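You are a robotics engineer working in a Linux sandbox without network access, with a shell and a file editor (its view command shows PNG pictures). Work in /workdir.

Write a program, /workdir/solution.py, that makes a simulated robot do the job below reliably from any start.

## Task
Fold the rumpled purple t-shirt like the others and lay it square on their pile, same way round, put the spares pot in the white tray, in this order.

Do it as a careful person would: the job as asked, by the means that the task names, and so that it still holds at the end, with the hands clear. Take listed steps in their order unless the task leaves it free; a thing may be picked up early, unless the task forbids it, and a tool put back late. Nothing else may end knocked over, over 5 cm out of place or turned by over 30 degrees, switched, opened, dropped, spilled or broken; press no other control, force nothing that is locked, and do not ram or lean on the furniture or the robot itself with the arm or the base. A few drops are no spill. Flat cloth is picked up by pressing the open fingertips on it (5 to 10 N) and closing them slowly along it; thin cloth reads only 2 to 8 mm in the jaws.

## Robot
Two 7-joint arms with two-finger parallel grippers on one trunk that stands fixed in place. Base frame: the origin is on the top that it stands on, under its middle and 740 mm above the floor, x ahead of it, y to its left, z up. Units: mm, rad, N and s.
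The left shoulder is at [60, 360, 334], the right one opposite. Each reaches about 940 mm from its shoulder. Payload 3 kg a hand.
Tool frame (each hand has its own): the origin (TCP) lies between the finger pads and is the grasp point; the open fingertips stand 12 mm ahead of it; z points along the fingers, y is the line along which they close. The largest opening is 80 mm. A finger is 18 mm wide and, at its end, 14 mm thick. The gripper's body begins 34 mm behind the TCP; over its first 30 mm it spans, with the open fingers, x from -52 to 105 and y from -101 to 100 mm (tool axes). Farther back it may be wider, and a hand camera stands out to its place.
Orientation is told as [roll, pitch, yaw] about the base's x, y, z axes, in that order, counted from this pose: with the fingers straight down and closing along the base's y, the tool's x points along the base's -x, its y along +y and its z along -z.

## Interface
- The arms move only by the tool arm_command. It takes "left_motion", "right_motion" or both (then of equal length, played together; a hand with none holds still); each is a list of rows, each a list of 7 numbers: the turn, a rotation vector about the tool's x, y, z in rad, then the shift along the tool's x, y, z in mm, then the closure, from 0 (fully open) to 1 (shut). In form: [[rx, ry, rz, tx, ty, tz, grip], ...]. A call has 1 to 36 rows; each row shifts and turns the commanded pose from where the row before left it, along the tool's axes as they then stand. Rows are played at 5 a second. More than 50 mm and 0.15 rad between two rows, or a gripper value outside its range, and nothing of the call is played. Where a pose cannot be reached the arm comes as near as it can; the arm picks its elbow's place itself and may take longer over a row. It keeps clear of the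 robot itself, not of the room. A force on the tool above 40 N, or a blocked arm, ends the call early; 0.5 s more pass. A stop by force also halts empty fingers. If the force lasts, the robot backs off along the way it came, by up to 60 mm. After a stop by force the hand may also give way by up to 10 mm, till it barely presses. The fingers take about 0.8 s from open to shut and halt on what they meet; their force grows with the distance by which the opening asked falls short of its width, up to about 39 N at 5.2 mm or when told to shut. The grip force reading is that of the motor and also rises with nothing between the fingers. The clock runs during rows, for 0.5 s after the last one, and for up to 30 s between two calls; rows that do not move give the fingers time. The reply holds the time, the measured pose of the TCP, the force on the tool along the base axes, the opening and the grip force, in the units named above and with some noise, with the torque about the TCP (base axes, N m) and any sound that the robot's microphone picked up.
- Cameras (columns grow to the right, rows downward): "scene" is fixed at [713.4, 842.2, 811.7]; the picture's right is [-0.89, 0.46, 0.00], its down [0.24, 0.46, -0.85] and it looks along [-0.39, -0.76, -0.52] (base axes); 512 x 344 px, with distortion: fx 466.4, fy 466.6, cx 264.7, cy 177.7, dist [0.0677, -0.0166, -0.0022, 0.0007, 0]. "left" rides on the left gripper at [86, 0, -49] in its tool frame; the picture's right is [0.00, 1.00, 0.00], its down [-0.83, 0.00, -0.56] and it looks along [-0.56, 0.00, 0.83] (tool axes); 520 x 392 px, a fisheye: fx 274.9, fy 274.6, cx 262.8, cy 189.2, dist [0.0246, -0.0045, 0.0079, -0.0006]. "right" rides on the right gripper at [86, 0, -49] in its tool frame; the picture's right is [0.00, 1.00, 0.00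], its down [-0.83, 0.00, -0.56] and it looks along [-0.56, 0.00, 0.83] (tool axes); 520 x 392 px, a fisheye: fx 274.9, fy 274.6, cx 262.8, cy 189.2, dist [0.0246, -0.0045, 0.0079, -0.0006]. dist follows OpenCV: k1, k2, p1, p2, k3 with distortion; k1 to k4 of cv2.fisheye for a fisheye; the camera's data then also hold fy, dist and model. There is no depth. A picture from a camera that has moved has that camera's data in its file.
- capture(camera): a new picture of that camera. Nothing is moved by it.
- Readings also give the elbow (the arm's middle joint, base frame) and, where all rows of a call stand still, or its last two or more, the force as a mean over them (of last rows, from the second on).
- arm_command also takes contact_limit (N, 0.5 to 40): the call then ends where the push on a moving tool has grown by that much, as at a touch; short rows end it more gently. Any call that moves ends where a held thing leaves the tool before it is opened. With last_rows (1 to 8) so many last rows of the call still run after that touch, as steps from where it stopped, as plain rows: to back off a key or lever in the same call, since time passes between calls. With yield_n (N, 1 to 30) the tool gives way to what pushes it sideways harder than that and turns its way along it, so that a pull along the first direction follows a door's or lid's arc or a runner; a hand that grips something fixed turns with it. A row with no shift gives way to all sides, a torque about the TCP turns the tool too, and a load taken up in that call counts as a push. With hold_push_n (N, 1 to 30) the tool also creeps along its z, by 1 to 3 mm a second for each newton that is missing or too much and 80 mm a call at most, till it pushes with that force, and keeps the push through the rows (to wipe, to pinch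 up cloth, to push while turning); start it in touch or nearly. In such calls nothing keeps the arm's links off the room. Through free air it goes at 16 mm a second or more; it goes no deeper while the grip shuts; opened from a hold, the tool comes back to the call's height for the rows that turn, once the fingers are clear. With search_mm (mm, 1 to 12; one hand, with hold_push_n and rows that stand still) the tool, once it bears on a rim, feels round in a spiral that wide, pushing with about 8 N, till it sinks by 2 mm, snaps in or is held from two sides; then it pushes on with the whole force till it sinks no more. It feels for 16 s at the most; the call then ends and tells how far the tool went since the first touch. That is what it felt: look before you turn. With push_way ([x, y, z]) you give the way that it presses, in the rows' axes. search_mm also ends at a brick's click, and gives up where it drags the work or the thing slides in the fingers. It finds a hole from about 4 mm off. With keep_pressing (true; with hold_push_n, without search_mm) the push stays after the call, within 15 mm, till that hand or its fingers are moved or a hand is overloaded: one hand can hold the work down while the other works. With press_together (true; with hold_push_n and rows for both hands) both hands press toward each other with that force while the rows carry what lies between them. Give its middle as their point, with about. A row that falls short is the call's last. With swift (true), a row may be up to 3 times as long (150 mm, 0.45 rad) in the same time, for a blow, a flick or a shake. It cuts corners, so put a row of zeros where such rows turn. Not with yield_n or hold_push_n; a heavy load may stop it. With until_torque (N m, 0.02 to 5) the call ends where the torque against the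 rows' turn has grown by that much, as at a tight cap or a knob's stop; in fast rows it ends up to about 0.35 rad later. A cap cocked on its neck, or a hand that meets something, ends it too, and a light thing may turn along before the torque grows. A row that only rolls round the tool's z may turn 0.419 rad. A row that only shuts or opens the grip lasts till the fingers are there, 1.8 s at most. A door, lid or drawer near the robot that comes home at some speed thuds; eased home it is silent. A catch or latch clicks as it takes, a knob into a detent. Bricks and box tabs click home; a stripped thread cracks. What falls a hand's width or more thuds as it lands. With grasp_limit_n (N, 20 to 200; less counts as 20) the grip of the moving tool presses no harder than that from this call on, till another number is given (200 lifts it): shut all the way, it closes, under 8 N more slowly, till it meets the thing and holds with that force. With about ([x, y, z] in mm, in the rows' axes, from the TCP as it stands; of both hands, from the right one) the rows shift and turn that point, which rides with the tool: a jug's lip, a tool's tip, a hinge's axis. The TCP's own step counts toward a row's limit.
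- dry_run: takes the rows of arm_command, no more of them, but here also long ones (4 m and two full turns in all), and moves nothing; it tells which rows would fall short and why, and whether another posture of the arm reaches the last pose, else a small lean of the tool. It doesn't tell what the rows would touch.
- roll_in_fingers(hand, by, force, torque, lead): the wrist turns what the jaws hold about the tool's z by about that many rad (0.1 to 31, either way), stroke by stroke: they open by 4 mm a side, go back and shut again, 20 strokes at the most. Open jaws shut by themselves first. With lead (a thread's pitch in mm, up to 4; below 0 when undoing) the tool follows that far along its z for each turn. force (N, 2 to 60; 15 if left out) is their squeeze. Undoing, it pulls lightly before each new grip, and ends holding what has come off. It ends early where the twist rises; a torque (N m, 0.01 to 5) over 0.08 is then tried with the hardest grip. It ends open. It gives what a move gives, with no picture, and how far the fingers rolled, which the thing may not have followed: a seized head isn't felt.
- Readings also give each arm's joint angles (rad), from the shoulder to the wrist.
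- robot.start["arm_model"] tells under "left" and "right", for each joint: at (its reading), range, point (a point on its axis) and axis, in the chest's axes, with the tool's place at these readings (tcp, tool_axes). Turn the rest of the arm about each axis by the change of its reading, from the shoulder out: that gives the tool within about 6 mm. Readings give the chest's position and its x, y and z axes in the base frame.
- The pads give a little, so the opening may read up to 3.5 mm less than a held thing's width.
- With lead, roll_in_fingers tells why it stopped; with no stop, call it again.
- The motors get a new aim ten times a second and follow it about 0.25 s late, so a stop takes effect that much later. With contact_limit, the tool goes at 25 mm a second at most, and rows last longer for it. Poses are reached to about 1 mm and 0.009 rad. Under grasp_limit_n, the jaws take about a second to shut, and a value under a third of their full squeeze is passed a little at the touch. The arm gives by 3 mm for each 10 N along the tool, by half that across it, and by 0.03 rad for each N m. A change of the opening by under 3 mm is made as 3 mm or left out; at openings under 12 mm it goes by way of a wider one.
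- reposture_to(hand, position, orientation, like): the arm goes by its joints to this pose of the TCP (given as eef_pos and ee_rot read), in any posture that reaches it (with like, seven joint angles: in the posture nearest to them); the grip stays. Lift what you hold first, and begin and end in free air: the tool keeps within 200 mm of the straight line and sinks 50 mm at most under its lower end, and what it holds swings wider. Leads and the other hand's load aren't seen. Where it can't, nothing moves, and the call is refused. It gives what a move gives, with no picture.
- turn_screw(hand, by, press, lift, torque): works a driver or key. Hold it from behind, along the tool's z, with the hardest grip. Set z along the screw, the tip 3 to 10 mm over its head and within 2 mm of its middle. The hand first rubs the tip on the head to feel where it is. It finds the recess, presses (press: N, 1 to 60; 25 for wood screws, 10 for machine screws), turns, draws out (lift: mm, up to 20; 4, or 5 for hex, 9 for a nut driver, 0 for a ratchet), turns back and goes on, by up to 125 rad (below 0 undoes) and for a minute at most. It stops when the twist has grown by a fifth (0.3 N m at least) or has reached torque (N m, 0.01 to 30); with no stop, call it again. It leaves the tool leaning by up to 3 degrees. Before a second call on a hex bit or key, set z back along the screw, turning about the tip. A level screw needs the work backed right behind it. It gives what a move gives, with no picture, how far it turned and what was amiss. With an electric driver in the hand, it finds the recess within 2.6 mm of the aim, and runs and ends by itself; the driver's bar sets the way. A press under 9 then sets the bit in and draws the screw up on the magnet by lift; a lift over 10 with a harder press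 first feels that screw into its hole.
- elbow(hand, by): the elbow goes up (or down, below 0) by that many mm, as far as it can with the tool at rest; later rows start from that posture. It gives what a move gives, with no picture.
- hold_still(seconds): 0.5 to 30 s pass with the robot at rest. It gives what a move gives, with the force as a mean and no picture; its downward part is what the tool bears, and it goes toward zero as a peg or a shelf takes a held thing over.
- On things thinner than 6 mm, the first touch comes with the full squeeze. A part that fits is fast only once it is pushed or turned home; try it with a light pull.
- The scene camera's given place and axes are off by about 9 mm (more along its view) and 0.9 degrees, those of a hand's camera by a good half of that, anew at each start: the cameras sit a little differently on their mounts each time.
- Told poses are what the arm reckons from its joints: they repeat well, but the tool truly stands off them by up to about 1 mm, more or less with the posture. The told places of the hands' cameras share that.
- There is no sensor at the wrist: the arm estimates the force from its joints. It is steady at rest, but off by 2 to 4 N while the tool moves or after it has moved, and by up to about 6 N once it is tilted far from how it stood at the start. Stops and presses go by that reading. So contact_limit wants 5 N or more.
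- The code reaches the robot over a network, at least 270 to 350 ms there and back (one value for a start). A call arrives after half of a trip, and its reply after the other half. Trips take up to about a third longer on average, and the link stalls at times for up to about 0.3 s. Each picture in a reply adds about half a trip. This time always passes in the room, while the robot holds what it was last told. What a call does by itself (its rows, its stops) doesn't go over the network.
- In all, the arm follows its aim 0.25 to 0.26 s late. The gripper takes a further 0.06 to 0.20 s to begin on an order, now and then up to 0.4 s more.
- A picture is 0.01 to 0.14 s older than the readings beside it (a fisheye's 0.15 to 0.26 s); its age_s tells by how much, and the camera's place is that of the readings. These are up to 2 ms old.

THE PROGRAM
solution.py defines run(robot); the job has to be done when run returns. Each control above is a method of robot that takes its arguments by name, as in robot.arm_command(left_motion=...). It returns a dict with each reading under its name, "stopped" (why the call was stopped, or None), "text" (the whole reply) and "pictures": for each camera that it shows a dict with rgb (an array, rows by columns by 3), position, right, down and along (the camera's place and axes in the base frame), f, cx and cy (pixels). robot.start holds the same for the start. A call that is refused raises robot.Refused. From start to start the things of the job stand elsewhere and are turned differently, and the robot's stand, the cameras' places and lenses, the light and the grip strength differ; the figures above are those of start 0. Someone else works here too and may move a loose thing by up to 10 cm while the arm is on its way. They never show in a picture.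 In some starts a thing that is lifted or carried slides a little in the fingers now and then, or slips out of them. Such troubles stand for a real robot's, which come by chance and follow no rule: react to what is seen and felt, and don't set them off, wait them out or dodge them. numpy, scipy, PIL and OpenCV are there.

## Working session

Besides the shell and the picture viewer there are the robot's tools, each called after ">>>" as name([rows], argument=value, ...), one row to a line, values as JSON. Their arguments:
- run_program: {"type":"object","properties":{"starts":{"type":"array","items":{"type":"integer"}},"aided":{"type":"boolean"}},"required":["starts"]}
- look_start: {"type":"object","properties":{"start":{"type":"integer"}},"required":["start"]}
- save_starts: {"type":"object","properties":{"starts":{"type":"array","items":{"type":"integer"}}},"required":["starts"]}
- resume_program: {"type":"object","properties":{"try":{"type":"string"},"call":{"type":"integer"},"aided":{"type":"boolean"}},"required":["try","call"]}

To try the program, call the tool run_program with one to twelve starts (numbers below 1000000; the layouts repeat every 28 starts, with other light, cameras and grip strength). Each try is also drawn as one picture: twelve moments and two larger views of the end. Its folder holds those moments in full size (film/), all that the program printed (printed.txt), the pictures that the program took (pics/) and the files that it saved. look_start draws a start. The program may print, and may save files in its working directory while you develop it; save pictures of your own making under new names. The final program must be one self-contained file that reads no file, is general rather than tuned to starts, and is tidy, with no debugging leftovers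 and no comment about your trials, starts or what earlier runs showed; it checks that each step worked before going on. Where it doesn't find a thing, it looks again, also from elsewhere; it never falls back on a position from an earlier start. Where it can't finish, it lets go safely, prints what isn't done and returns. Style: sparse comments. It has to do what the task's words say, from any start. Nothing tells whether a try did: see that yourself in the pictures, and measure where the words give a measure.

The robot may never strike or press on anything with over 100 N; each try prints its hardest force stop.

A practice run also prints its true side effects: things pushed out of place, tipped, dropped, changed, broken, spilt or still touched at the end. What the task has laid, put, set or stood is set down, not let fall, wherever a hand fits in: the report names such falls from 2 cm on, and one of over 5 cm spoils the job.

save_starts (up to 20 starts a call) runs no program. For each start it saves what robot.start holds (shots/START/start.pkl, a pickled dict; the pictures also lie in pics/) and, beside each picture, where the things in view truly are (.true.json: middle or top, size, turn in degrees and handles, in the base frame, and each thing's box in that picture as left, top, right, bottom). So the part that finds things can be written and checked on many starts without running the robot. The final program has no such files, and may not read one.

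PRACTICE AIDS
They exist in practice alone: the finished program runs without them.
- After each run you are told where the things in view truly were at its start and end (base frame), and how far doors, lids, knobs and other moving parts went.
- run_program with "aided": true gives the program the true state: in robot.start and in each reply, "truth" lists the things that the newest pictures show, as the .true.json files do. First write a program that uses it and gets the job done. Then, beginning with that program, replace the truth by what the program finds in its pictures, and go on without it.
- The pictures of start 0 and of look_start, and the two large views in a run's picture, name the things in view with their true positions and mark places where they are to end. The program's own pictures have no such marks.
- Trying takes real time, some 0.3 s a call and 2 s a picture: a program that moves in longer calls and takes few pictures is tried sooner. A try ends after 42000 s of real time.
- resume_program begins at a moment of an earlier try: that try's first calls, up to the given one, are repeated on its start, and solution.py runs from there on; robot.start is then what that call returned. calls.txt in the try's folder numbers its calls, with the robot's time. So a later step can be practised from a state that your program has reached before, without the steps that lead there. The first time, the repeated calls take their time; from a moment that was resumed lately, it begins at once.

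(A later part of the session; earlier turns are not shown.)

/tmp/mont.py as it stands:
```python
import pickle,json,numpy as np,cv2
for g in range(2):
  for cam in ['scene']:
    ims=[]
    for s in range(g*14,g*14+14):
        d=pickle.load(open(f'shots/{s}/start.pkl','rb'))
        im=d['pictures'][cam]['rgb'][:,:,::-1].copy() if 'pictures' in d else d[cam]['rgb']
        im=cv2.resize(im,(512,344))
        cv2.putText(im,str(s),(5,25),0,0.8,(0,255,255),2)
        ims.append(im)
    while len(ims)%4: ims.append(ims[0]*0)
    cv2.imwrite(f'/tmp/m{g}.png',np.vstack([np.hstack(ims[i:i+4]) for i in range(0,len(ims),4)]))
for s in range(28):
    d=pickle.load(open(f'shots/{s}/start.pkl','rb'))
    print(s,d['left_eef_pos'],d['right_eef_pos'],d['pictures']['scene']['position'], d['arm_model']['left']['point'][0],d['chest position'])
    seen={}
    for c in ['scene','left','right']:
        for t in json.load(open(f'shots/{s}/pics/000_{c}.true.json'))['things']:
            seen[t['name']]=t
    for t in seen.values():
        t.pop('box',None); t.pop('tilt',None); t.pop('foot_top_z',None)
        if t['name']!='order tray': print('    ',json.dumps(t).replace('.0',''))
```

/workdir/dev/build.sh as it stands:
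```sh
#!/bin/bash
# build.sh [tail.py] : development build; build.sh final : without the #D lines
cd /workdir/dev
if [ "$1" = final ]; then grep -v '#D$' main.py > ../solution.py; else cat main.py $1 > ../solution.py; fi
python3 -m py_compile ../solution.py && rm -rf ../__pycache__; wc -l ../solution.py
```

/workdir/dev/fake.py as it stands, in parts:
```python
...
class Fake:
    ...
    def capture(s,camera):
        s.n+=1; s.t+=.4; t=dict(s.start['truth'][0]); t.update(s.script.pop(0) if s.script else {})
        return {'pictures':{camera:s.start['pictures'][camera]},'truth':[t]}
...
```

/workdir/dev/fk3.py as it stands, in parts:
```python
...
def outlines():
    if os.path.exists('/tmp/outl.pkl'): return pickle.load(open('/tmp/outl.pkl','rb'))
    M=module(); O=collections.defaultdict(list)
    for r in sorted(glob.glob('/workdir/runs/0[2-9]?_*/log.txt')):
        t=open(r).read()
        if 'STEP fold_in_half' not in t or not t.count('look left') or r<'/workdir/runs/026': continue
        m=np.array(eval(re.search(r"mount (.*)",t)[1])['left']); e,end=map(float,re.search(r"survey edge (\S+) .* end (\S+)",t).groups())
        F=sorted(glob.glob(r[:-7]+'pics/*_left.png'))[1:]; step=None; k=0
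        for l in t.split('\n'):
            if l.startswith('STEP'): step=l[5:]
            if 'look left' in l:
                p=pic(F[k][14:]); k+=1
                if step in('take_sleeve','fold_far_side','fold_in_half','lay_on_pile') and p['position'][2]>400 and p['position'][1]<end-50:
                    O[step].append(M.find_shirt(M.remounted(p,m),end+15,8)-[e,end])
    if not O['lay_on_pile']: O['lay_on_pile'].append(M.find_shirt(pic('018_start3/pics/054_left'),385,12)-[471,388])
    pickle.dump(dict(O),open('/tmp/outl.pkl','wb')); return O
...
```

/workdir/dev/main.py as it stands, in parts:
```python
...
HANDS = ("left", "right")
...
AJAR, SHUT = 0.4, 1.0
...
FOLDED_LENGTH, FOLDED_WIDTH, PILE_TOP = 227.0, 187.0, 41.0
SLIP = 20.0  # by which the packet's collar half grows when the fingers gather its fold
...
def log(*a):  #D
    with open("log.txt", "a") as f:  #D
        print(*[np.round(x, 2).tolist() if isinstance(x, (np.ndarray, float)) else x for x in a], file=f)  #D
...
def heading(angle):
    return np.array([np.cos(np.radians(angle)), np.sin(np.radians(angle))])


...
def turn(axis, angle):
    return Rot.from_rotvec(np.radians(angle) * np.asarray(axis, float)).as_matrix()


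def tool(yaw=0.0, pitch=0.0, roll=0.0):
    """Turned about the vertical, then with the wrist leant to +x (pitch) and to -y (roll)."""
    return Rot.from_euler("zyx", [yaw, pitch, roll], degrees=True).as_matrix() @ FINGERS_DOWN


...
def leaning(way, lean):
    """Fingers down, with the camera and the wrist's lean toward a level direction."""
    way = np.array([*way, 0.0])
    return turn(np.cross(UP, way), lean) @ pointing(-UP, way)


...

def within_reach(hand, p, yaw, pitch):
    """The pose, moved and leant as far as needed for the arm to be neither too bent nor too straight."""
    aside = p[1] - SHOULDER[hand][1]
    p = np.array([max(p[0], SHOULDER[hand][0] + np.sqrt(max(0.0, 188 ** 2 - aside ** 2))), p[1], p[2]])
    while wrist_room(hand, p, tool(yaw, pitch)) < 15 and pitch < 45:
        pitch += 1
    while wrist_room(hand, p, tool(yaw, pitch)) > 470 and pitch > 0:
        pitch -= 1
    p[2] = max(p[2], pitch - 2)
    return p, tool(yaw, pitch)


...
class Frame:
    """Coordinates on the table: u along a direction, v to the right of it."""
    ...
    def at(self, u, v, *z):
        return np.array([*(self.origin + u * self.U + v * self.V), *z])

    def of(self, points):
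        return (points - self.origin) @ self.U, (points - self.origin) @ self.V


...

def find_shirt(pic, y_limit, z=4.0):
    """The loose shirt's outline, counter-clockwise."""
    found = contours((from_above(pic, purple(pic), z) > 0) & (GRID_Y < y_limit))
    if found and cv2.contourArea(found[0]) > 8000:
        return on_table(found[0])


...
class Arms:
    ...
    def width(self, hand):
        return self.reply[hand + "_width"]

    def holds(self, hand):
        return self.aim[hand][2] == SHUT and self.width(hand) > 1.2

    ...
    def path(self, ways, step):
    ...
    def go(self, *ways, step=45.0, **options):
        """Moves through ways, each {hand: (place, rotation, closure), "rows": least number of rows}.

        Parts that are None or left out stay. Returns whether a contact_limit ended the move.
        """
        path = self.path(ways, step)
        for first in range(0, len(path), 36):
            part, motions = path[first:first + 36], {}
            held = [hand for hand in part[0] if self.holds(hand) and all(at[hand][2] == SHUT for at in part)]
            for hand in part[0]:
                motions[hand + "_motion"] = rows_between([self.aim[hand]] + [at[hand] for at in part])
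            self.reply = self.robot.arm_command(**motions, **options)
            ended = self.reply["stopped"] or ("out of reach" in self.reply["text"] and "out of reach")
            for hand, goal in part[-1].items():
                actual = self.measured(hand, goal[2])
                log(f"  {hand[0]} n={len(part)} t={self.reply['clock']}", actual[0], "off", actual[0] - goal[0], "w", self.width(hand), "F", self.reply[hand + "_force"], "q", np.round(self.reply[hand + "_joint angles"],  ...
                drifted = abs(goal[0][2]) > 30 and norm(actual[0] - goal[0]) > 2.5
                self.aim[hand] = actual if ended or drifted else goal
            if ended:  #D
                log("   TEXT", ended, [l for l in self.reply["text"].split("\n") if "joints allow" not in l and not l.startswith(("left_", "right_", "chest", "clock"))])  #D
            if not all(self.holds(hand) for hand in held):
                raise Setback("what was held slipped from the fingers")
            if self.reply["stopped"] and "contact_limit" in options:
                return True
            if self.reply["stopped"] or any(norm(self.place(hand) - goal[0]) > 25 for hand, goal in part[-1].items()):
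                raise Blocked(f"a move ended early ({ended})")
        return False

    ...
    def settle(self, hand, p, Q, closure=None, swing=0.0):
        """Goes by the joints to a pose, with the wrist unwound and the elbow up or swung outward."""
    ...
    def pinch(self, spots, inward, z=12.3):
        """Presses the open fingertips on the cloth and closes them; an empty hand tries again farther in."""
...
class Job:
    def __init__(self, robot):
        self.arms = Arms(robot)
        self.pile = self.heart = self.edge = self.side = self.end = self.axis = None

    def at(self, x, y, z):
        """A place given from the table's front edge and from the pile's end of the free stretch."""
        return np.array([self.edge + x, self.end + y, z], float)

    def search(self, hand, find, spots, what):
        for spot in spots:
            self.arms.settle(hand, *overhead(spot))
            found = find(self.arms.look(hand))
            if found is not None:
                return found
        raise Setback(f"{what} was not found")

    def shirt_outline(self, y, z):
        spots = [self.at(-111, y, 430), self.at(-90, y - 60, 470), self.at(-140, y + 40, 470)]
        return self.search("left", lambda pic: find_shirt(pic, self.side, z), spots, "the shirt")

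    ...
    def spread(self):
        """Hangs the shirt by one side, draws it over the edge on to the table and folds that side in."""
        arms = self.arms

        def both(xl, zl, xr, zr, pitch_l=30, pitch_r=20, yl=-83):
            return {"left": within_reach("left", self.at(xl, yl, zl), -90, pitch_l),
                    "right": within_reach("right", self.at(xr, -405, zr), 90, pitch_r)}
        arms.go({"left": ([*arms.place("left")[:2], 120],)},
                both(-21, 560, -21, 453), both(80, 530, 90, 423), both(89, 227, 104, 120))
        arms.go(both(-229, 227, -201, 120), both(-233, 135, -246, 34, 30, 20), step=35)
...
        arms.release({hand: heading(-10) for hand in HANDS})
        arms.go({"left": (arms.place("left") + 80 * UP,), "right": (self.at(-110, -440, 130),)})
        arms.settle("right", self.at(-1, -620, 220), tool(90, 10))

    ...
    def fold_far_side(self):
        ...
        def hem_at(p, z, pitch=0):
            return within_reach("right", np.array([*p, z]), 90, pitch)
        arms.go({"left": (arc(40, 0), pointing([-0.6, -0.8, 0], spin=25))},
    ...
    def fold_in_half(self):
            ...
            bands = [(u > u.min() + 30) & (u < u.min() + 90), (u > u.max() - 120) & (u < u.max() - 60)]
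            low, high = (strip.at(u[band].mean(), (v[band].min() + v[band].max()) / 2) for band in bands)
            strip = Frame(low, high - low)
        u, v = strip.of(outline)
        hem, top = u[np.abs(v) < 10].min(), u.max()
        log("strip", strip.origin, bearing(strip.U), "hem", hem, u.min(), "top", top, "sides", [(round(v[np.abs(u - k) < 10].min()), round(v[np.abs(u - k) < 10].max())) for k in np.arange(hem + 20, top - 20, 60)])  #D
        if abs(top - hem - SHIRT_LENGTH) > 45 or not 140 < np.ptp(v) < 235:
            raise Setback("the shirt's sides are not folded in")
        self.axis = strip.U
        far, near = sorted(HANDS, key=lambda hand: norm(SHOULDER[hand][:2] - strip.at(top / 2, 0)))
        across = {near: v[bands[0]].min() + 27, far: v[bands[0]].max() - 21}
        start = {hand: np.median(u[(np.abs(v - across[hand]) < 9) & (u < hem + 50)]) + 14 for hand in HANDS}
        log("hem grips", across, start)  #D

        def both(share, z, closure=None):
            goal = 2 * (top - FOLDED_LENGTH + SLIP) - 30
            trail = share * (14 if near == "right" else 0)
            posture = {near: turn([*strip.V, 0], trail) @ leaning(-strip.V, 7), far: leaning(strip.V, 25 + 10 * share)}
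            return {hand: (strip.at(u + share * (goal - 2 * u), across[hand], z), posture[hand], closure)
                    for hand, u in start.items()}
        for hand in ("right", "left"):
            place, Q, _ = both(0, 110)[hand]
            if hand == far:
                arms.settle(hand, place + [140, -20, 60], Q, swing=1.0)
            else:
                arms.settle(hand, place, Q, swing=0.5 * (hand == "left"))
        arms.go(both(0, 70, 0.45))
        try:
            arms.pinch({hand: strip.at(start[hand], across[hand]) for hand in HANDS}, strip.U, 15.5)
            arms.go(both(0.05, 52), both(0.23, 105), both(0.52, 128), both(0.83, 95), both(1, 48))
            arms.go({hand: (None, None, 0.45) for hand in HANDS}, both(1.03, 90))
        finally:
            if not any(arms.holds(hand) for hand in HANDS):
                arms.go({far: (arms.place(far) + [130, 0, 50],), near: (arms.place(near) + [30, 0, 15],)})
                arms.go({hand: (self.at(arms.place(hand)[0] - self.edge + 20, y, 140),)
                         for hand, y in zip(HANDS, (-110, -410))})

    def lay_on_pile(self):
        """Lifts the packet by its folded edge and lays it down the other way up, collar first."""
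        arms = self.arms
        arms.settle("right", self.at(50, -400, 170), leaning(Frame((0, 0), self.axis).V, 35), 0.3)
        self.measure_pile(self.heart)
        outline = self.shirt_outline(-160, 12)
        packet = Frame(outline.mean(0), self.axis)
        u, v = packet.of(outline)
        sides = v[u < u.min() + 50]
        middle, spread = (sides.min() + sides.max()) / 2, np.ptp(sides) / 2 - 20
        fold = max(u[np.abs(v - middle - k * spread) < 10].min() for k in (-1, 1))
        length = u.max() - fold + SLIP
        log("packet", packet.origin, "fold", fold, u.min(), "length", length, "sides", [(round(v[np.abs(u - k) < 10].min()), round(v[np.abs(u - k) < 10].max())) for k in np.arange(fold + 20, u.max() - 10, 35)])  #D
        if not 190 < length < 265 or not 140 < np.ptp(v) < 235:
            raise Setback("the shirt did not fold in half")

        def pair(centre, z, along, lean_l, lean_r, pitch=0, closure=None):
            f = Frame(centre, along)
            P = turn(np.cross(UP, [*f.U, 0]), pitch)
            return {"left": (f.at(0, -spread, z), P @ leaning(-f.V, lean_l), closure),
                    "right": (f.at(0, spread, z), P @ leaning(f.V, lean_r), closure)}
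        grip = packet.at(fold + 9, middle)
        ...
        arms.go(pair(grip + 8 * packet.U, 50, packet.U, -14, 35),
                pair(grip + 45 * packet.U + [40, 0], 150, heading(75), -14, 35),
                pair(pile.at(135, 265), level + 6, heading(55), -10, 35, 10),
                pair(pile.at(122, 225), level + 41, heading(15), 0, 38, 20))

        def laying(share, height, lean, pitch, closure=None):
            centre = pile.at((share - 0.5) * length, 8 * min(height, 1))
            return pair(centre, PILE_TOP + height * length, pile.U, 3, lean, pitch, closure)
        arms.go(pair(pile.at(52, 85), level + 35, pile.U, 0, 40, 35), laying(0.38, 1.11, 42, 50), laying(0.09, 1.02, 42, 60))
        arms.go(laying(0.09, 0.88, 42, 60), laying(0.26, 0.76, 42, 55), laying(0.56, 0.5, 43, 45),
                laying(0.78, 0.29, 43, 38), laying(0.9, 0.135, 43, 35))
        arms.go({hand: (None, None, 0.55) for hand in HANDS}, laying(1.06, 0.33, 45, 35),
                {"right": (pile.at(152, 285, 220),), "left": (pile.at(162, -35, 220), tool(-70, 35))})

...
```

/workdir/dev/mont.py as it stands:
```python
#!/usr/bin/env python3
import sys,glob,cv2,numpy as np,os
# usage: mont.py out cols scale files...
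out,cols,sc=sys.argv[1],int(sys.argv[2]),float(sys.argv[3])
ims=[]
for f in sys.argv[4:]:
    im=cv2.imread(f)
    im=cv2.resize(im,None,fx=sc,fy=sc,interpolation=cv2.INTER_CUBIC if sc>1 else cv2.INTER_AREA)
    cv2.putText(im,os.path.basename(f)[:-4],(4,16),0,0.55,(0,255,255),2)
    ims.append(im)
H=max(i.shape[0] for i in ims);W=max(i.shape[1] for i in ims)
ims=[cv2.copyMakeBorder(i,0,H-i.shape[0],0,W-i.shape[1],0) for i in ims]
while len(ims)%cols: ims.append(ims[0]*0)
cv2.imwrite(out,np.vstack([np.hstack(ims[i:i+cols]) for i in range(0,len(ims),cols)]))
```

View /tmp/m.png

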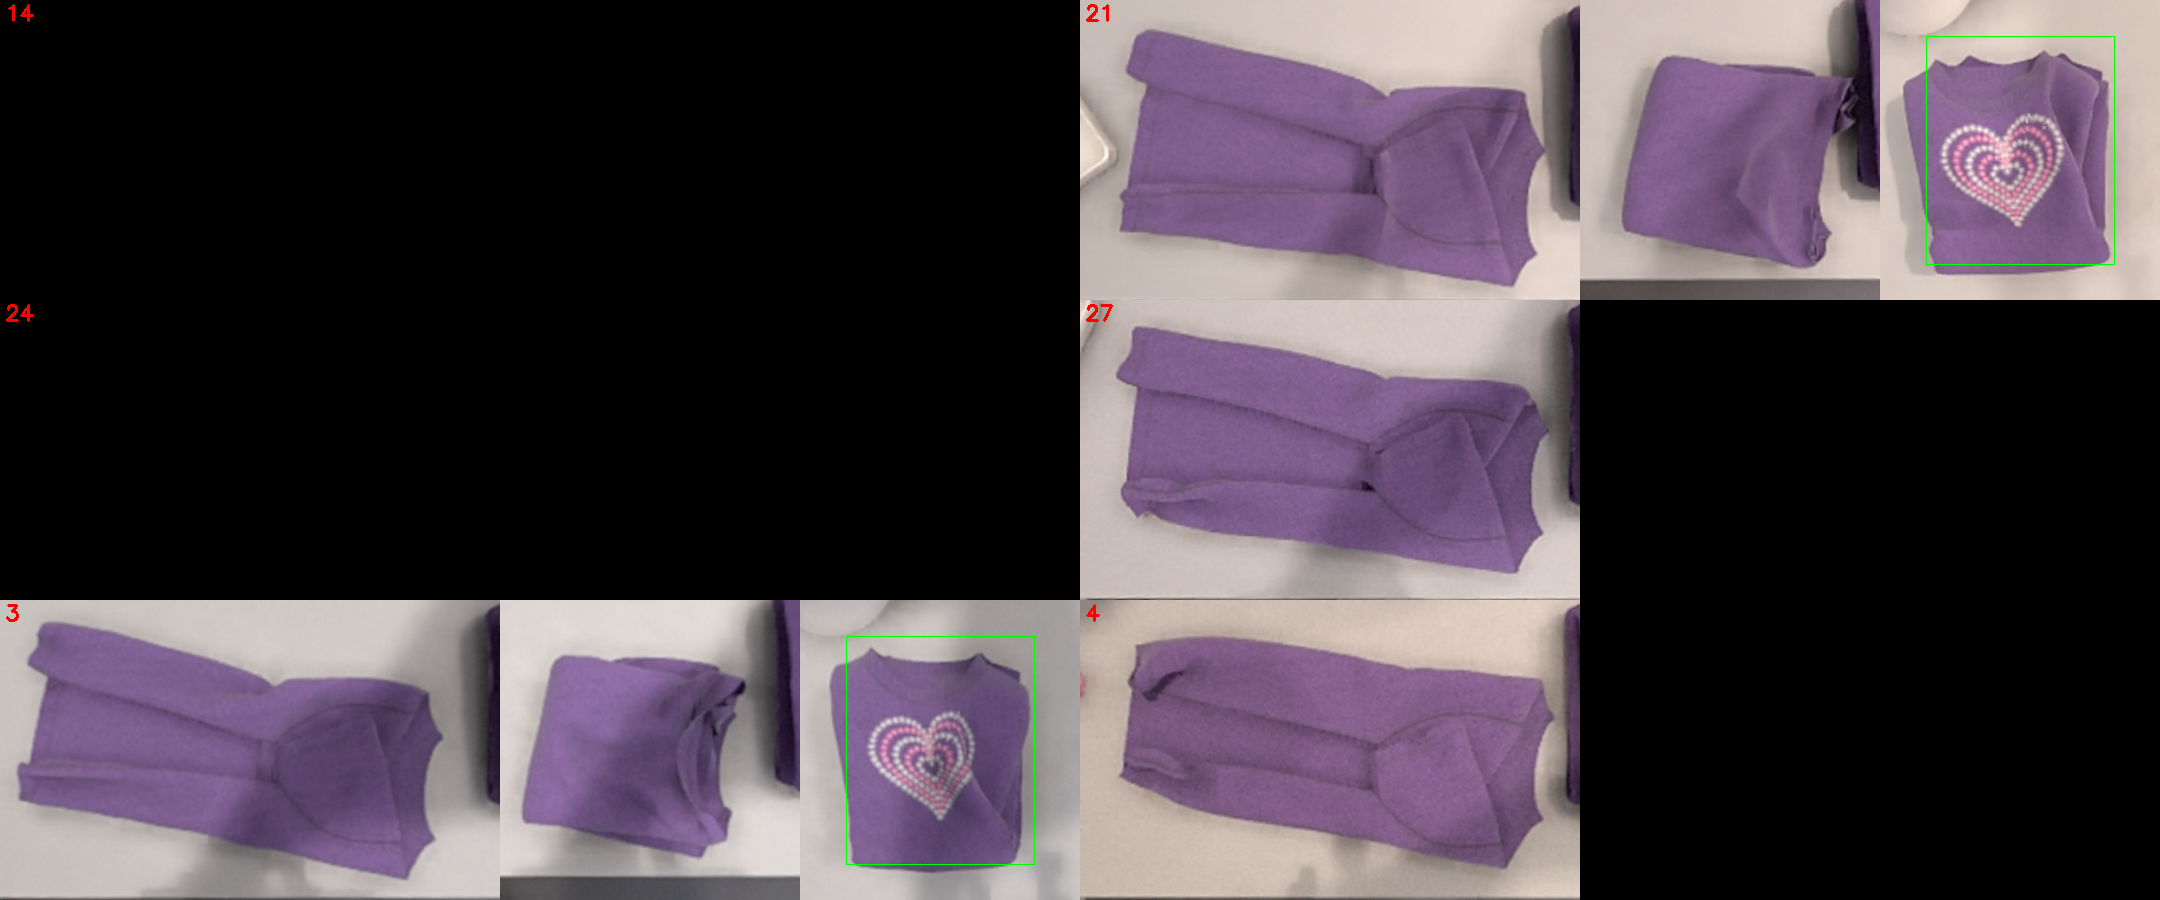

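```bash
cd /workdir/dev; python3 - <<'E'
s=open('main.py').read()
def rep(a,b):
    global s
    assert s.count(a)==1,(s.count(a),a); s=s.replace(a,b)
rep("def within_reach(hand, p, yaw, pitch):","def within_reach(hand, p, yaw, pitch, room=15):")
rep("tool(yaw, pitch)) < 15 and","tool(yaw, pitch)) < room and")
rep("np.array([*p, z]), 90, pitch)","np.array([*p, z]), 90, pitch, 60)")
rep("""        arms.go(both(-229, 227, -201, 120), both(-233, 135, -246, 34, 30, 20), step=35)
        arms.go(both(-185, 125, -243, 32, 25, 25, -90), both(-133, 80, -240, 28, 25, 25, -101),
                both(-99, 27, -238, 23, 15, 25, -108), step=25)
""","""        arms.go(both(-229, 227, -180, 120), both(-233, 135, -220, 34, 30, 20), step=35)
        arms.go(both(-185, 125, -217, 32, 25, 25, -90), both(-133, 80, -214, 28, 25, 25, -101),
                both(-99, 27, -212, 23, 15, 25, -108), step=25)
""")
old=s[s.index("        def both(share, z, closure=None):"):s.index("    def lay_on_pile")]
new='''        def both(share, z, closure=None):
            goal = 2 * (top - FOLDED_LENGTH + SLIP) - 30
            trail = share * (20 if near == "right" else 0)
            posture = {near: turn([*strip.V, 0], trail) @ leaning(-strip.V, 7), far: leaning(strip.V, 25 + 10 * share)}
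            return {hand: (strip.at(u + share * (goal - 2 * u), across[hand], z), posture[hand], closure)
                    for hand, u in start.items()}
        for hand in ("right", "left"):
            place, Q, _ = both(0.25, 90)[hand]
            if hand == far:
                arms.settle(hand, place + [140, -100, 80], Q, swing=0.8)
            else:
                arms.settle(hand, place, Q, swing=0.5 * (hand == "left"))
        arms.go(both(0.15, 60, 0.45))
        try:
            arms.pinch({hand: strip.at(start[hand], across[hand]) for hand in HANDS}, strip.U, 15.5)
            arms.go(both(0.05, 50), both(0.25, 100), both(0.52, 128), both(0.83, 95), both(1, 48))
            arms.go({hand: (None, None, 0.45) for hand in HANDS}, both(1, 90))
        finally:
            if not any(arms.holds(hand) for hand in HANDS):
                arms.go({far: (arms.place(far) + [130, 0, 50],), near: (self.at(-160, -220, 110),)},
                        {hand: (self.at(40 if hand == far else -130, y, 140),) for hand, y in zip(HANDS, (-110, -410))})

'''
s=s.replace(old,new)
rep("        arms.go(both(0.15, 60, 0.45))\n","        arms.go(both(0.15, 60, 0.45), both(0, 45))\n")
rep("        path = self.path(ways, step)\n","        path = self.path(ways, step) if any(ways) else []\n")
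open('main.py','w').write(s)
E
rm /tmp/outl.pkl; sed -i "s#r<'/workdir/runs/026'#r<'/workdir/runs/029'#; s#if 'STEP fold_in_half' not in t or#if 'STEP fold_far_side' not in t or#" fk3.py; python3 fk3.py; V=half python3 fk3.py 4
```

```text
0 SETBACK lay_on_pile the shirt did not fold in half
2 SETBACK lay_on_pile the shirt did not fold in half
12 SETBACK lay_on_pile the shirt did not fold in half
14 SETBACK lay_on_pile the shirt did not fold in half
20 SETBACK lay_on_pile the shirt did not fold in half
22 SETBACK lay_on_pile the shirt did not fold in half
4 SETBACK lay_on_pile the shirt did not fold in half
6 SETBACK lay_on_pile the shirt did not fold in half
8 SETBACK lay_on_pile the shirt did not fold in half
10 SETBACK lay_on_pile the shirt did not fold in half
16 SETBACK lay_on_pile the shirt did not fold in half
18 SETBACK lay_on_pile the shirt did not fold in half
24 SETBACK lay_on_pile the shirt did not fold in half
26 SETBACK lay_on_pile the shirt did not fold in half
A survey r:back=-26(s3 c1) r:side=8(s12 c2)
A lay_diagonal l:back=9(s11 c17)
A take_sleeve arms:B-J2=51(s8 c21)
A spread l:back=15(s3 c23)
A fold_far_side l:table:cam=-7(s17 c34) l:pile:h0=5(s11 c34)
A fold_in_half arms:S2-B=36(s3 c45)
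A lay_on_pile arms:S1-h4=22(s23 c57) l:j4=4(s3 c53) r:table:cam=-0(s25 c54)
B hang arms:B-S1=-4(s24 c10)
B lay_diagonal arms:box-B=38(s24 c18)
B take_sleeve arms:h0-B=21(s22 c20)
B spread arms:B-B=49(s14 c22)
B fold_in_half arms:B-S1=17(s24 c42)
B lay_on_pile arms:B-B=36(s7 c57)
39 fold_in_half settle l [406,-136,341] q[0.8,0.4,-0.0,1.5,0.4,1.7,0.8]
40 fold_in_half settle r [534,-343,170] q[-0.8,0.4,0.9,2.1,-0.2,1.3,-2.8]
41 fold_in_half settle l [243,-227,90] q[0.8,0.6,0.5,2.0,-0.6,0.7,1.6]
42 fold_in_half  l [228,-323,45] q[1.0,0.9,0.4,1.5,-0.7,0.8,1.6] r [380,-331,45] q[-0.9,0.4,0.8,2.7,-0.3,0.7,-2.7]
43 fold_in_half  l [228,-323,16] q[1.0,1.0,0.4,1.5,-0.7,0.8,1.6] r [380,-331,16] q[-0.8,0.5,0.7,2.6,-0.4,0.6,-2.6]
44 fold_in_half  l [288,59,48] q[0.5,0.3,0.2,2.7,-1.1,0.1,1.6] r [436,19,48] q[-0.1,0.9,0.8,1.9,-0.2,1.0,-2.2]
45 fold_in_half  l [288,59,90] q[0.4,0.1,0.4,2.8,-0.6,0.2,1.3] r [436,19,90] q[-0.2,0.8,0.9,1.9,-0.2,1.1,-2.2]
46 fold_in_half  l [344,-23,140] q[0.3,0.1,0.6,2.5,-0.4,0.4,1.1] r [514,-323,140] q[-0.7,0.5,0.8,2.1,-0.2,1.3,-2.7]
4 SETBACK lay_on_pile the shirt did not fold in half
B hang arms:B-S1=46(s4 c10)
B lay_diagonal arms:box-B=41(s4 c18)
B take_sleeve arms:h0-B=25(s4 c19)
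B spread arms:B-B=58(s4 c22)
B fold_in_half arms:B-S1=33(s4 c42)
```

```bash
cd /workdir; for s in 21 3; do echo == $s; grep -E "^survey" runs/029_start$s/log.txt | cut -c1-140; awk '/STEP lay_on_pile/{p=1} /RESULT/{p=0} p' runs/029_start$s/log.txt | grep -v skew | cut -c1-250; sed -n '62,76p' runs/029_start$s/calls.txt | tr '\n' ';'; done; cat dev/tail_pot.py
```

```text
== 21
survey edge 473.0 pile [279.33, 484.39] [1.0, 0.03] side 387.39 end 387.39 pot [104.65, -213.17] mount {'left': [1.5161096715031774, -0.2504
STEP lay_on_pile
  r settle t=176.4 [522.7, -12.8, 170.0] q [0.5, 0.6, 0.1, 1.7, 0.3, 1.4, -2.6] dev 0.07 None
  r n=1 t=177.7 [522.7, -12.8, 170.1] off [-0.3, -0.19, 0.1] w 55.5 F [-0.2, 0.8, 0.9] q [0.5, 0.6, 0.1, 1.7, 0.3, 1.4, -2.6]
  l settle t=182.3 [387.0, 482.7, 310.9] q [-0.3, -0.2, 0.0, 2.3, -0.1, 1.6, -0.2] dev 0.04 None
  l n=1 t=183.3 [387.1, 482.8, 311.1] off [-0.66, 0.05, -0.19] w 47.7 F [-0.8, 1.9, 1.5] q [-0.3, -0.2, 0.0, 2.3, -0.1, 1.6, -0.2]
   look left [([[430.0, 364.0, 2.0], [310.0, 383.0, 22.0], [385.0, 288.0, 5.0], [292.0, 283.0, 18.0]], [365.0, 357.0, 2.0], [[454.0, 345.0, 17.0], [270.0, 388.0, 17.0], [250.0, 199.0, 26.0], [417.0, 166.0, 30.0]], 45.0)]
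   pile [293.85, 482.85] None
  l settle t=186.1 [405.4, 227.1, 341.2] q [0.3, -0.2, 0.0, 2.2, 0.2, 1.7, 0.2] dev 0.01 None
   look left [([[430.0, 364.0, 2.0], [310.0, 383.0, 22.0], [385.0, 288.0, 5.0], [292.0, 283.0, 18.0]], [365.0, 357.0, 2.0], [[454.0, 345.0, 17.0], [270.0, 388.0, 17.0], [250.0, 199.0, 26.0], [417.0, 166.0, 30.0]], 45.0)]
packet [347.51, 275.57] fold -99.64 -108.84 length 224.9 sides [(-91, 92), (-90, 94), (-93, 95), (-97, 96), (-96, 99)]
  l settle t=189.0 [302.9, 197.6, 140.1] q [0.5, -0.3, 0.0, 2.9, 0.2, 0.7, 0.3] dev 0.04 None
  l n=6 t=191.2 [262.8, 197.1, 79.9] off [-0.4, -0.09, -0.1] w 54.8 F [0.0, 0.4, 0.7] q [0.6, -0.1, 0.1, 3.0, 0.3, 0.5, 0.2]
  r n=6 t=191.2 [404.8, 175.0, 80.3] off [0.07, 0.29, 0.3] w 55.5 F [0.3, 0.6, 1.0] q [0.7, 0.8, 0.2, 1.6, 0.4, 1.2, -2.4]
  l n=9 t=194.9 [263.4, 197.8, 21.3] off [0.2, 0.61, 4.8] w 8.1 F [-1.6, 3.8, 19.8] q [0.6, 0.2, 0.1, 2.9, 0.4, 0.2, 0.1]
  r n=9 t=194.9 [405.5, 176.2, 22.0] off [0.77, 1.49, 5.5] w 8.1 F [-0.6, 1.1, 10.7] q [0.7, 0.9, 0.2, 1.5, 0.4, 1.1, -2.4]
  l n=14 t=198.5 [388.3, 333.0, 306.6] off [-0.95, 0.77, -0.3] w 7.0 F [-1.3, -1.2, -1.0] q [0.6, -0.5, -0.5, 2.5, -0.1, 1.4, -1.1]
  r n=14 t=198.5 [426.1, 193.1, 306.8] off [-0.24, -0.7, -0.1] w 7.8 F [-1.0, -0.6, 0.7] q [0.7, 0.3, 0.1, 1.8, 0.8, 1.1, -1.3]
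  l n=9 t=201.9 [186.0, 546.0, 270.3] off [0.68, 0.66, -0.1] w 7.0 F [-3.0, 2.5, 0.6] q [0.3, -0.4, -0.8, 2.6, -0.5, 1.9, -1.7]
  r n=9 t=201.9 [189.4, 401.3, 270.3] off [-0.07, -0.79, -0.1] w 7.4 F [-0.1, 0.9, -1.0] q [1.0, 0.7, 0.4, 1.6, 1.3, 0.8, -0.8]
  l n=8 t=205.1 [367.1, 558.1, 71.8] off [-0.11, 0.56, 0.44] w 7.0 F [-1.9, 2.7, 1.2] q [0.3, 0.4, -0.8, 2.4, 0.1, 1.0, -2.1]
  r n=8 t=205.1 [371.1, 414.1, 71.6] off [-0.26, -0.19, 0.24] w 7.4 F [-1.3, 0.7, 0.9] q [1.0, 1.2, 0.2, 1.0, 1.0, 0.8, -1.1]
  l n=9 t=208.3 [439.9, 524.4, 219.8] off [-0.35, 0.33, -0.2] w 35.9 F [-4.6, 1.5, 0.0] q [0.5, 0.2, -0.9, 2.2, -0.1, 1.4, -1.6]
  r n=9 t=208.3 [438.4, 203.4, 220.0] off [-1.12, -0.51, 0.0] w 35.5 F [-1.7, 0.7, 0.0] q [0.7, 0.5, 0.2, 1.8, 1.2, 0.9, -1.3]
STEP check_pile
  r settle t=211.3 [405.3, -252.0, 331.3] q [0.3, -0.2, -0.0, 2.3, 0.1, 1.7, 0.2] dev 0.04 None
  r n=1 t=212.6 [405.3, -252.0, 331.2] off [-0.6, 0.61, -0.09] w 47.4 F [-0.8, 0.9, 0.3] q [0.3, -0.2, -0.0, 2.3, 0.1, 1.7, 0.2]
  l settle t=215.4 [387.7, 486.7, 321.9] q [-0.3, -0.2, -0.0, 2.3, -0.2, 1.6, -0.2] dev 0.01 None
  l n=1 t=217.0 [387.8, 486.6, 321.7] off [-0.4, 0.33, 0.41] w 48.1 F [-2.9, 0.6, -0.2] q [-0.3, -0.2, -0.0, 2.3, -0.2, 1.6, -0.2]
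   look left [([[200.0, 408.0, 46.0], [193.0, 519.0, 51.0], [243.0, 453.0, 63.0], [257.0, 512.0, 59.0]], [185.0, 455.0, 43.0], [[392.0, 403.0, 66.0], [380.0, 570.0, 69.0], [204.0, 573.0, 52.0], [205.0, 367.0, 49.0]], 86.0)]
final [288.56, 473.42] [1.0, 0.04] 220.26 205.36 from [279.33, 484.39]
62 163.4 s arm_command;63 166.5 s arm_command;64 169.9 s arm_command;65 176.4 s reposture_to;66 177.7 s arm_command;67 182.3 s reposture_to;68 183.3 s arm_command;69 183.6 s capture;70 186.1 s reposture_to;71 186.4 s capture;72 189.0 s reposture_to;73 191.2 s arm_command;74 194.9 s arm_command;75 198.5 s arm_command;76 201.9 s arm_command;== 3
survey edge 467.0 pile [278.61, 483.01] [1.0, 0.02] side 386.01 end 371.01 pot [70.05, -195.56] mount {'left': [-0.3283941063667828, -2.6953
STEP lay_on_pile
  r settle t=183.7 [517.0, -29.6, 170.2] q [0.5, 0.5, 0.1, 1.8, 0.4, 1.4, -2.6] dev 0.05 None
  r n=1 t=185.1 [517.0, -29.5, 170.2] off [0.0, -0.51, 0.2] w 56.2 F [0.3, -0.5, -0.3] q [0.5, 0.5, 0.1, 1.8, 0.4, 1.4, -2.6]
  l settle t=189.5 [387.0, 482.8, 311.1] q [-0.3, -0.2, 0.0, 2.3, -0.1, 1.6, -0.2] dev 0.05 None
  l n=1 t=190.8 [387.0, 483.0, 311.0] off [0.03, 1.27, -0.29] w 47.5 F [1.5, -0.1, -0.6] q [-0.3, -0.2, 0.0, 2.3, -0.1, 1.6, -0.2]
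   look left [([[401.0, 347.0, 19.0], [299.0, 329.0, 32.0], [381.0, 276.0, 5.0], [290.0, 281.0, 10.0]], [355.0, 339.0, 2.0], [[450.0, 318.0, 7.0], [275.0, 358.0, 26.0], [253.0, 170.0, 18.0], [411.0, 140.0, 21.0]], 47.0)]
   pile [292.91, 481.88] (array([278.2, 483.9]), 216, 179)
  l settle t=193.6 [399.6, 211.6, 341.3] q [0.3, -0.2, 0.0, 2.2, 0.2, 1.7, 0.3] dev 0.01 None
   look left [([[401.0, 347.0, 19.0], [299.0, 329.0, 32.0], [381.0, 276.0, 5.0], [290.0, 281.0, 10.0]], [355.0, 339.0, 2.0], [[450.0, 318.0, 7.0], [275.0, 358.0, 26.0], [253.0, 170.0, 18.0], [411.0, 140.0, 21.0]], 47.0)]
packet [341.95, 250.13] fold -97.74 -101.2 length 223.3 sides [(-84, 89), (-88, 87), (-96, 89), (-100, 91), (-100, 91)]
  l settle t=196.8 [301.2, 176.1, 139.8] q [0.6, -0.2, 0.0, 2.9, 0.2, 0.7, 0.3] dev 0.01 None
  l n=6 t=199.4 [262.0, 175.9, 81.0] off [1.11, 0.52, 1.0] w 54.3 F [0.5, 0.8, 1.0] q [0.7, -0.1, 0.0, 3.0, 0.3, 0.5, 0.3]
  r n=6 t=199.4 [394.0, 150.1, 80.5] off [0.66, 0.26, 0.5] w 56.2 F [2.2, 0.4, -1.0] q [0.5, 0.8, 0.4, 1.7, 0.3, 1.1, -2.3]
  l n=9 t=208.1 [263.1, 176.2, 22.5] off [2.21, 0.82, 6.0] w 7.2 F [-0.2, 1.8, 18.1] q [0.3, 0.2, 0.4, 2.9, 0.1, 0.2, 0.4]
  r n=9 t=208.1 [395.1, 152.0, 22.4] off [1.76, 2.16, 5.9] w 7.2 F [2.7, 2.3, 8.4] q [0.5, 0.9, 0.4, 1.7, 0.3, 1.0, -2.3]
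  l n=14 t=211.7 [388.0, 326.2, 306.3] off [0.09, 0.39, 1.0] w 6.5 F [0.4, -0.6, -0.5] q [0.2, -0.4, -0.1, 2.5, 0.1, 1.4, -1.3]
  r n=14 t=211.7 [423.1, 195.6, 305.2] off [0.28, 0.09, -0.1] w 6.8 F [2.2, -0.1, -0.3] q [0.5, 0.4, 0.4, 1.8, 0.7, 1.0, -1.3]
  l n=9 t=215.1 [187.1, 540.2, 270.1] off [1.29, -0.3, 1.34] w 6.5 F [2.1, -1.6, 0.3] q [-0.1, -0.3, -0.5, 2.7, -0.5, 1.8, -1.8]
  r n=9 t=215.1 [188.9, 405.4, 269.2] off [0.22, -0.24, 0.44] w 6.8 F [4.3, 0.7, -2.2] q [0.8, 0.7, 0.6, 1.6, 1.1, 0.7, -0.8]
  l n=8 t=217.8 [367.3, 551.0, 72.7] off [0.81, -0.26, 1.55] w 6.5 F [-0.2, 0.4, 0.5] q [-0.1, 0.3, -0.4, 2.4, -0.1, 1.0, -1.9]
  r n=8 t=217.8 [369.3, 416.1, 71.0] off [-0.06, -0.3, -0.15] w 6.8 F [1.0, -1.3, 0.3] q [0.9, 1.2, 0.4, 1.0, 0.8, 0.7, -1.0]
  l n=9 t=226.1 [440.5, 522.4, 221.7] off [0.68, 0.95, 1.7] w 36.5 F [0.8, 0.4, -0.3] q [0.0, 0.1, -0.4, 2.2, -0.2, 1.4, -1.5]
  r n=9 t=226.1 [436.6, 202.2, 220.2] off [-0.03, 0.89, 0.2] w 35.7 F [2.4, -1.5, -0.6] q [0.4, 0.5, 0.4, 1.9, 1.0, 0.8, -1.3]
STEP check_pile
  r settle t=229.2 [399.3, -268.2, 330.8] q [0.2, -0.2, -0.0, 2.3, 0.1, 1.7, 0.2] dev 0.01 None
  r n=1 t=231.2 [400.2, -268.7, 331.6] off [0.3, 0.29, 0.31] w 47.9 F [3.5, -1.8, -0.9] q [0.2, -0.2, -0.0, 2.3, 0.1, 1.7, 0.2]
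  l settle t=233.9 [387.3, 485.1, 321.5] q [-0.3, -0.2, -0.0, 2.3, -0.2, 1.6, -0.2] dev 0.0 None
  l n=1 t=235.1 [387.3, 485.1, 321.2] off [-0.19, 0.7, -0.09] w 48.6 F [0.9, -0.8, -0.2] q [-0.3, -0.2, -0.0, 2.3, -0.2, 1.6, -0.2]
   look left [([[203.0, 420.0, 43.0], [203.0, 513.0, 49.0], [233.0, 442.0, 60.0], [250.0, 520.0, 56.0]], [179.0, 469.0, 43.0], [[385.0, 556.0, 67.0], [210.0, 574.0, 48.0], [188.0, 380.0, 53.0], [385.0, 400.0, 69.0]], 88.0)]
final [286.11, 472.26] [1.0, -0.04] 220.02 200.41 from [278.61, 483.01]
62 172.1 s arm_command;63 173.7 s arm_command;64 177.2 s arm_command;65 183.7 s reposture_to;66 185.1 s arm_command;67 189.5 s reposture_to;68 190.8 s arm_command;69 191.2 s capture;70 193.6 s reposture_to;71 194.1 s capture;72 196.8 s reposture_to;73 199.4 s arm_command;74 208.1 s arm_command;75 211.7 s arm_command;76 215.1 s arm_command;

def run(robot):
    job = Job(robot)
    try:
        job.survey()
        job.stow_pot()
    except Exception:
        import traceback
        log(traceback.format_exc()[-900:])
```

```bash
cd /workdir/dev; cat > mktail.py <<'E'
"""mktail.py run_start 'code' : a tail that rebuilds the Job from a try's log and runs code."""
import sys,re
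t=open('/workdir/runs/%s/log.txt'%sys.argv[1]).read()
g=re.search(r"survey edge (\S+) pile (\[.*?\]) (\[.*?\]) side (\S+) end (\S+) pot .* mount (.*)",t).groups()
heart=re.findall(r"   pile (\[.*?\])",t)[0]; ax=re.search(r"strip (\[.*?\]) (\S+) hem \S+ \S+ top (\S+)",t)
open('/workdir/dev/tail.py','w').write(f'''

def run(robot):
    job = Job(robot); arms = job.arms
    job.edge, job.pile, job.side, job.end, job.heart = {g[0]}, Frame({g[1]}, {g[2]}), {g[3]}, {g[4]}, np.array({heart})
    arms.mount = {{h: np.array(m) for h, m in {g[5]}.items()}}
    {"job.axis = heading(%s); job.collar = Frame(%s, job.axis).at(%s, 0)"%(ax[2],ax[1],ax[3]) if ax else "pass"}
    for h in HANDS:
        w = arms.width(h); arms.aim[h] = (*arms.aim[h][:2], SHUT if w < 12 else 1 - w / 80)
    log("survey edge", job.edge, "pile", job.pile.origin, job.pile.U, "side", job.side, "end", job.end, "pot", None, "mount", {g[5]})
    def peek(*cams):
        for c in cams:
            r = robot.capture(camera=c)
        log("   PEEK", [(t.get("own_corners"), t.get("neck"), t.get("corners"), t.get("top_z")) for t in r.get("truth") or [] if t["name"] == "purple t-shirt"])
    job.peek = peek
    try:
{chr(10).join("        "+l for l in sys.argv[2].split(chr(10)))}
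    except Exception:
        import traceback
        log(traceback.format_exc()[-900:])
''')
E
python3 - <<'E'
s=open('main.py').read()
def rep(a,b):
    global s
    assert s.count(a)==1,(s.count(a),a); s=s.replace(a,b)
rep("def find_shirt(pic, y_limit, z=4.0):","def find_shirt(pic, y_limit, z=4.0):")
rep("    def shirt_outline(self, y, z):","    def shirt_outline(self, y, z, short=0):")
rep("find_shirt(pic, self.side, z), spots","find_shirt(pic, self.side - short, z), spots")
rep("        self.axis = strip.U\n","        self.axis, self.collar = strip.U, strip.at(top, 0)\n")
rep("self.end = self.axis = None","self.end = self.axis = self.collar = None")
rep("outline = self.shirt_outline(-160, 12)","outline = self.shirt_outline(-160, 12, 15)")
rep("        length = u.max() - fold + SLIP\n","        length = packet.of(self.collar)[0] - fold + SLIP\n")
rep("if not 190 < length < 265 or not 140 < np.ptp(v) < 235:","if abs(length - FOLDED_LENGTH) > 35 or not 170 < np.ptp(u) < 260 or not 140 < np.ptp(v) < 235:")
rep("""        arms.go(pair(pile.at(52, 85), level + 35""","""        getattr(self, "peek", lambda *c: 0)("left", "right", "scene")  #D
        arms.go(pair(pile.at(52, 85), level + 35""")
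rep("""        arms.go(laying(0.09, 0.88""","""        getattr(self, "peek", lambda *c: 0)("scene")  #D
        arms.go(laying(0.09, 0.88""")
rep("""        arms.go({hand: (None, None, 0.55) for hand in HANDS}, laying""","""        getattr(self, "peek", lambda *c: 0)("left", "right", "scene")  #D
        arms.go({hand: (None, None, 0.55) for hand in HANDS}, laying""")
open('main.py','w').write(s)
E
python3 mktail.py 029_start21 'job.measure_pile = lambda near: None
log("STEP lay_on_pile"); job.lay_on_pile(); log("STEP check_pile"); job.check_pile()'; ./build.sh tail.py
```

```text
1025 ../solution.py
```

>>> resume_program(try="029_start21", call=71, aided=true)

```text
start 21: the program ran to its end; ended at 225 s after 24 calls; force stops 0; side effects: none; picture: runs/030_start21/film.png
truly, at the start (base frame, mm): purple t-shirt middle [277.0, 157.0, 22.0], its own corners (two of the hem, then the upper outer ends) [[322.0, 189.0, 3.0], [274.0, 150.0, 2.0], [233.0, 211.0, 1.0], [343.0, 53.0, 2.0]], the middle of its top edge [239.0, 113.0, 2.0], 22% lying open; spares pot middle [104.0, -213.0, 17.0], turned 63.0 degrees; order tray top [321.0, -135.0, 4.0], turned 125.0 degrees; white tray middle [321.0, -135.0, 11.0], turned 125.0 degrees
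truly, at the end (base frame, mm): purple t-shirt middle [293.0, 475.0, 54.0], its own corners (two of the hem, then the upper outer ends) [[198.0, 396.0, 46.0], [188.0, 512.0, 50.0], [239.0, 442.0, 50.0], [244.0, 505.0, 50.0]], the middle of its top edge [182.0, 452.0, 43.0], 27% lying open; spares pot middle [104.0, -213.0, 17.0], turned 63.0 degrees; order tray top [321.0, -135.0, 4.0], turned 125.0 degrees; folded purple t-shirt middle [277.0, 485.0, 31.0], turned 92.0 degrees; folded purple t-shirt middle [267.0, 480.0, 10.0], turned 89.0 degrees; white tray middle [321.0, -135.0, 11.0], turned 125.0 degrees
```

```bash
cd /workdir; grep -E "PEEK|^packet|^final|n=9|Error" runs/030_start21/log.txt | cut -c1-260; ls runs/030_start21/pics/*.png; python3 dev/mont.py /tmp/m.png 3 1.2 $(ls runs/030_start21/pics/*.png | tail -8)
```

```text
packet [349.49, 270.95] fold -95.23 -104.65 length 213.88 sides [(-93, 89), (-93, 92), (-96, 93), (-100, 93), (-99, 96)]
  l n=9 t=200.1 [263.0, 198.3, 21.3] off [-0.07, 0.93, 4.8] w 7.8 F [0.0, 3.2, 20.7] q [0.6, 0.2, 0.1, 2.9, 0.5, 0.2, 0.1]
  r n=9 t=200.1 [406.0, 176.5, 22.3] off [1.25, 1.64, 5.8] w 8.5 F [-0.4, 0.8, 10.6] q [0.7, 0.9, 0.2, 1.5, 0.4, 1.1, -2.4]
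   PEEK [([[428.0, 200.0, 109.0], [411.0, 302.0, 106.0], [405.0, 225.0, 164.0], [390.0, 301.0, 180.0]], [386.0, 243.0, 103.0], [[454.0, 183.0, 127.0], [430.0, 352.0, 122.0], [382.0, 348.0, 285.0], [409.0, 170.0, 216.0]], 314.0)]
  l n=9 t=208.7 [188.8, 545.4, 259.4] off [-0.97, -0.06, 0.24] w 6.7 F [-2.4, 2.8, 0.2] q [0.3, -0.4, -0.9, 2.6, -0.5, 1.9, -1.7]
  r n=9 t=208.7 [194.0, 402.4, 258.9] off [-0.07, 0.34, -0.26] w 7.4 F [-0.3, 0.5, -0.2] q [1.0, 0.7, 0.4, 1.5, 1.3, 0.9, -0.9]
   PEEK [([[164.0, 405.0, 78.0], [180.0, 511.0, 71.0], [163.0, 434.0, 130.0], [175.0, 499.0, 135.0]], [147.0, 453.0, 76.0], [[195.0, 380.0, 95.0], [194.0, 561.0, 84.0], [156.0, 558.0, 118.0], [161.0, 370.0, 109.0]], 275.0)]
   PEEK [([[198.0, 396.0, 46.0], [188.0, 512.0, 52.0], [239.0, 442.0, 51.0], [244.0, 505.0, 49.0]], [181.0, 452.0, 43.0], [[372.0, 401.0, 77.0], [359.0, 573.0, 68.0], [195.0, 572.0, 48.0], [208.0, 366.0, 41.0]], 89.0)]
  l n=9 t=216.1 [438.7, 524.4, 219.9] off [-1.51, 0.17, -0.1] w 35.9 F [-1.7, 2.2, 0.0] q [0.5, 0.1, -0.8, 2.2, -0.1, 1.4, -1.5]
  r n=9 t=216.1 [440.0, 204.3, 220.2] off [0.19, 0.22, 0.2] w 35.5 F [-2.1, 0.5, -0.2] q [0.7, 0.5, 0.2, 1.8, 1.1, 0.9, -1.3]
final [284.44, 473.55] [1.0, 0.05] 221.48 203.93 from [279.33, 484.39]
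runs/030_start21/pics/095_left.png
runs/030_start21/pics/100_left.png
runs/030_start21/pics/106_left.png
runs/030_start21/pics/107_right.png
runs/030_start21/pics/108_scene.png
runs/030_start21/pics/110_scene.png
runs/030_start21/pics/112_left.png
runs/030_start21/pics/113_right.png
runs/030_start21/pics/114_scene.png
runs/030_start21/pics/121_left.png
```

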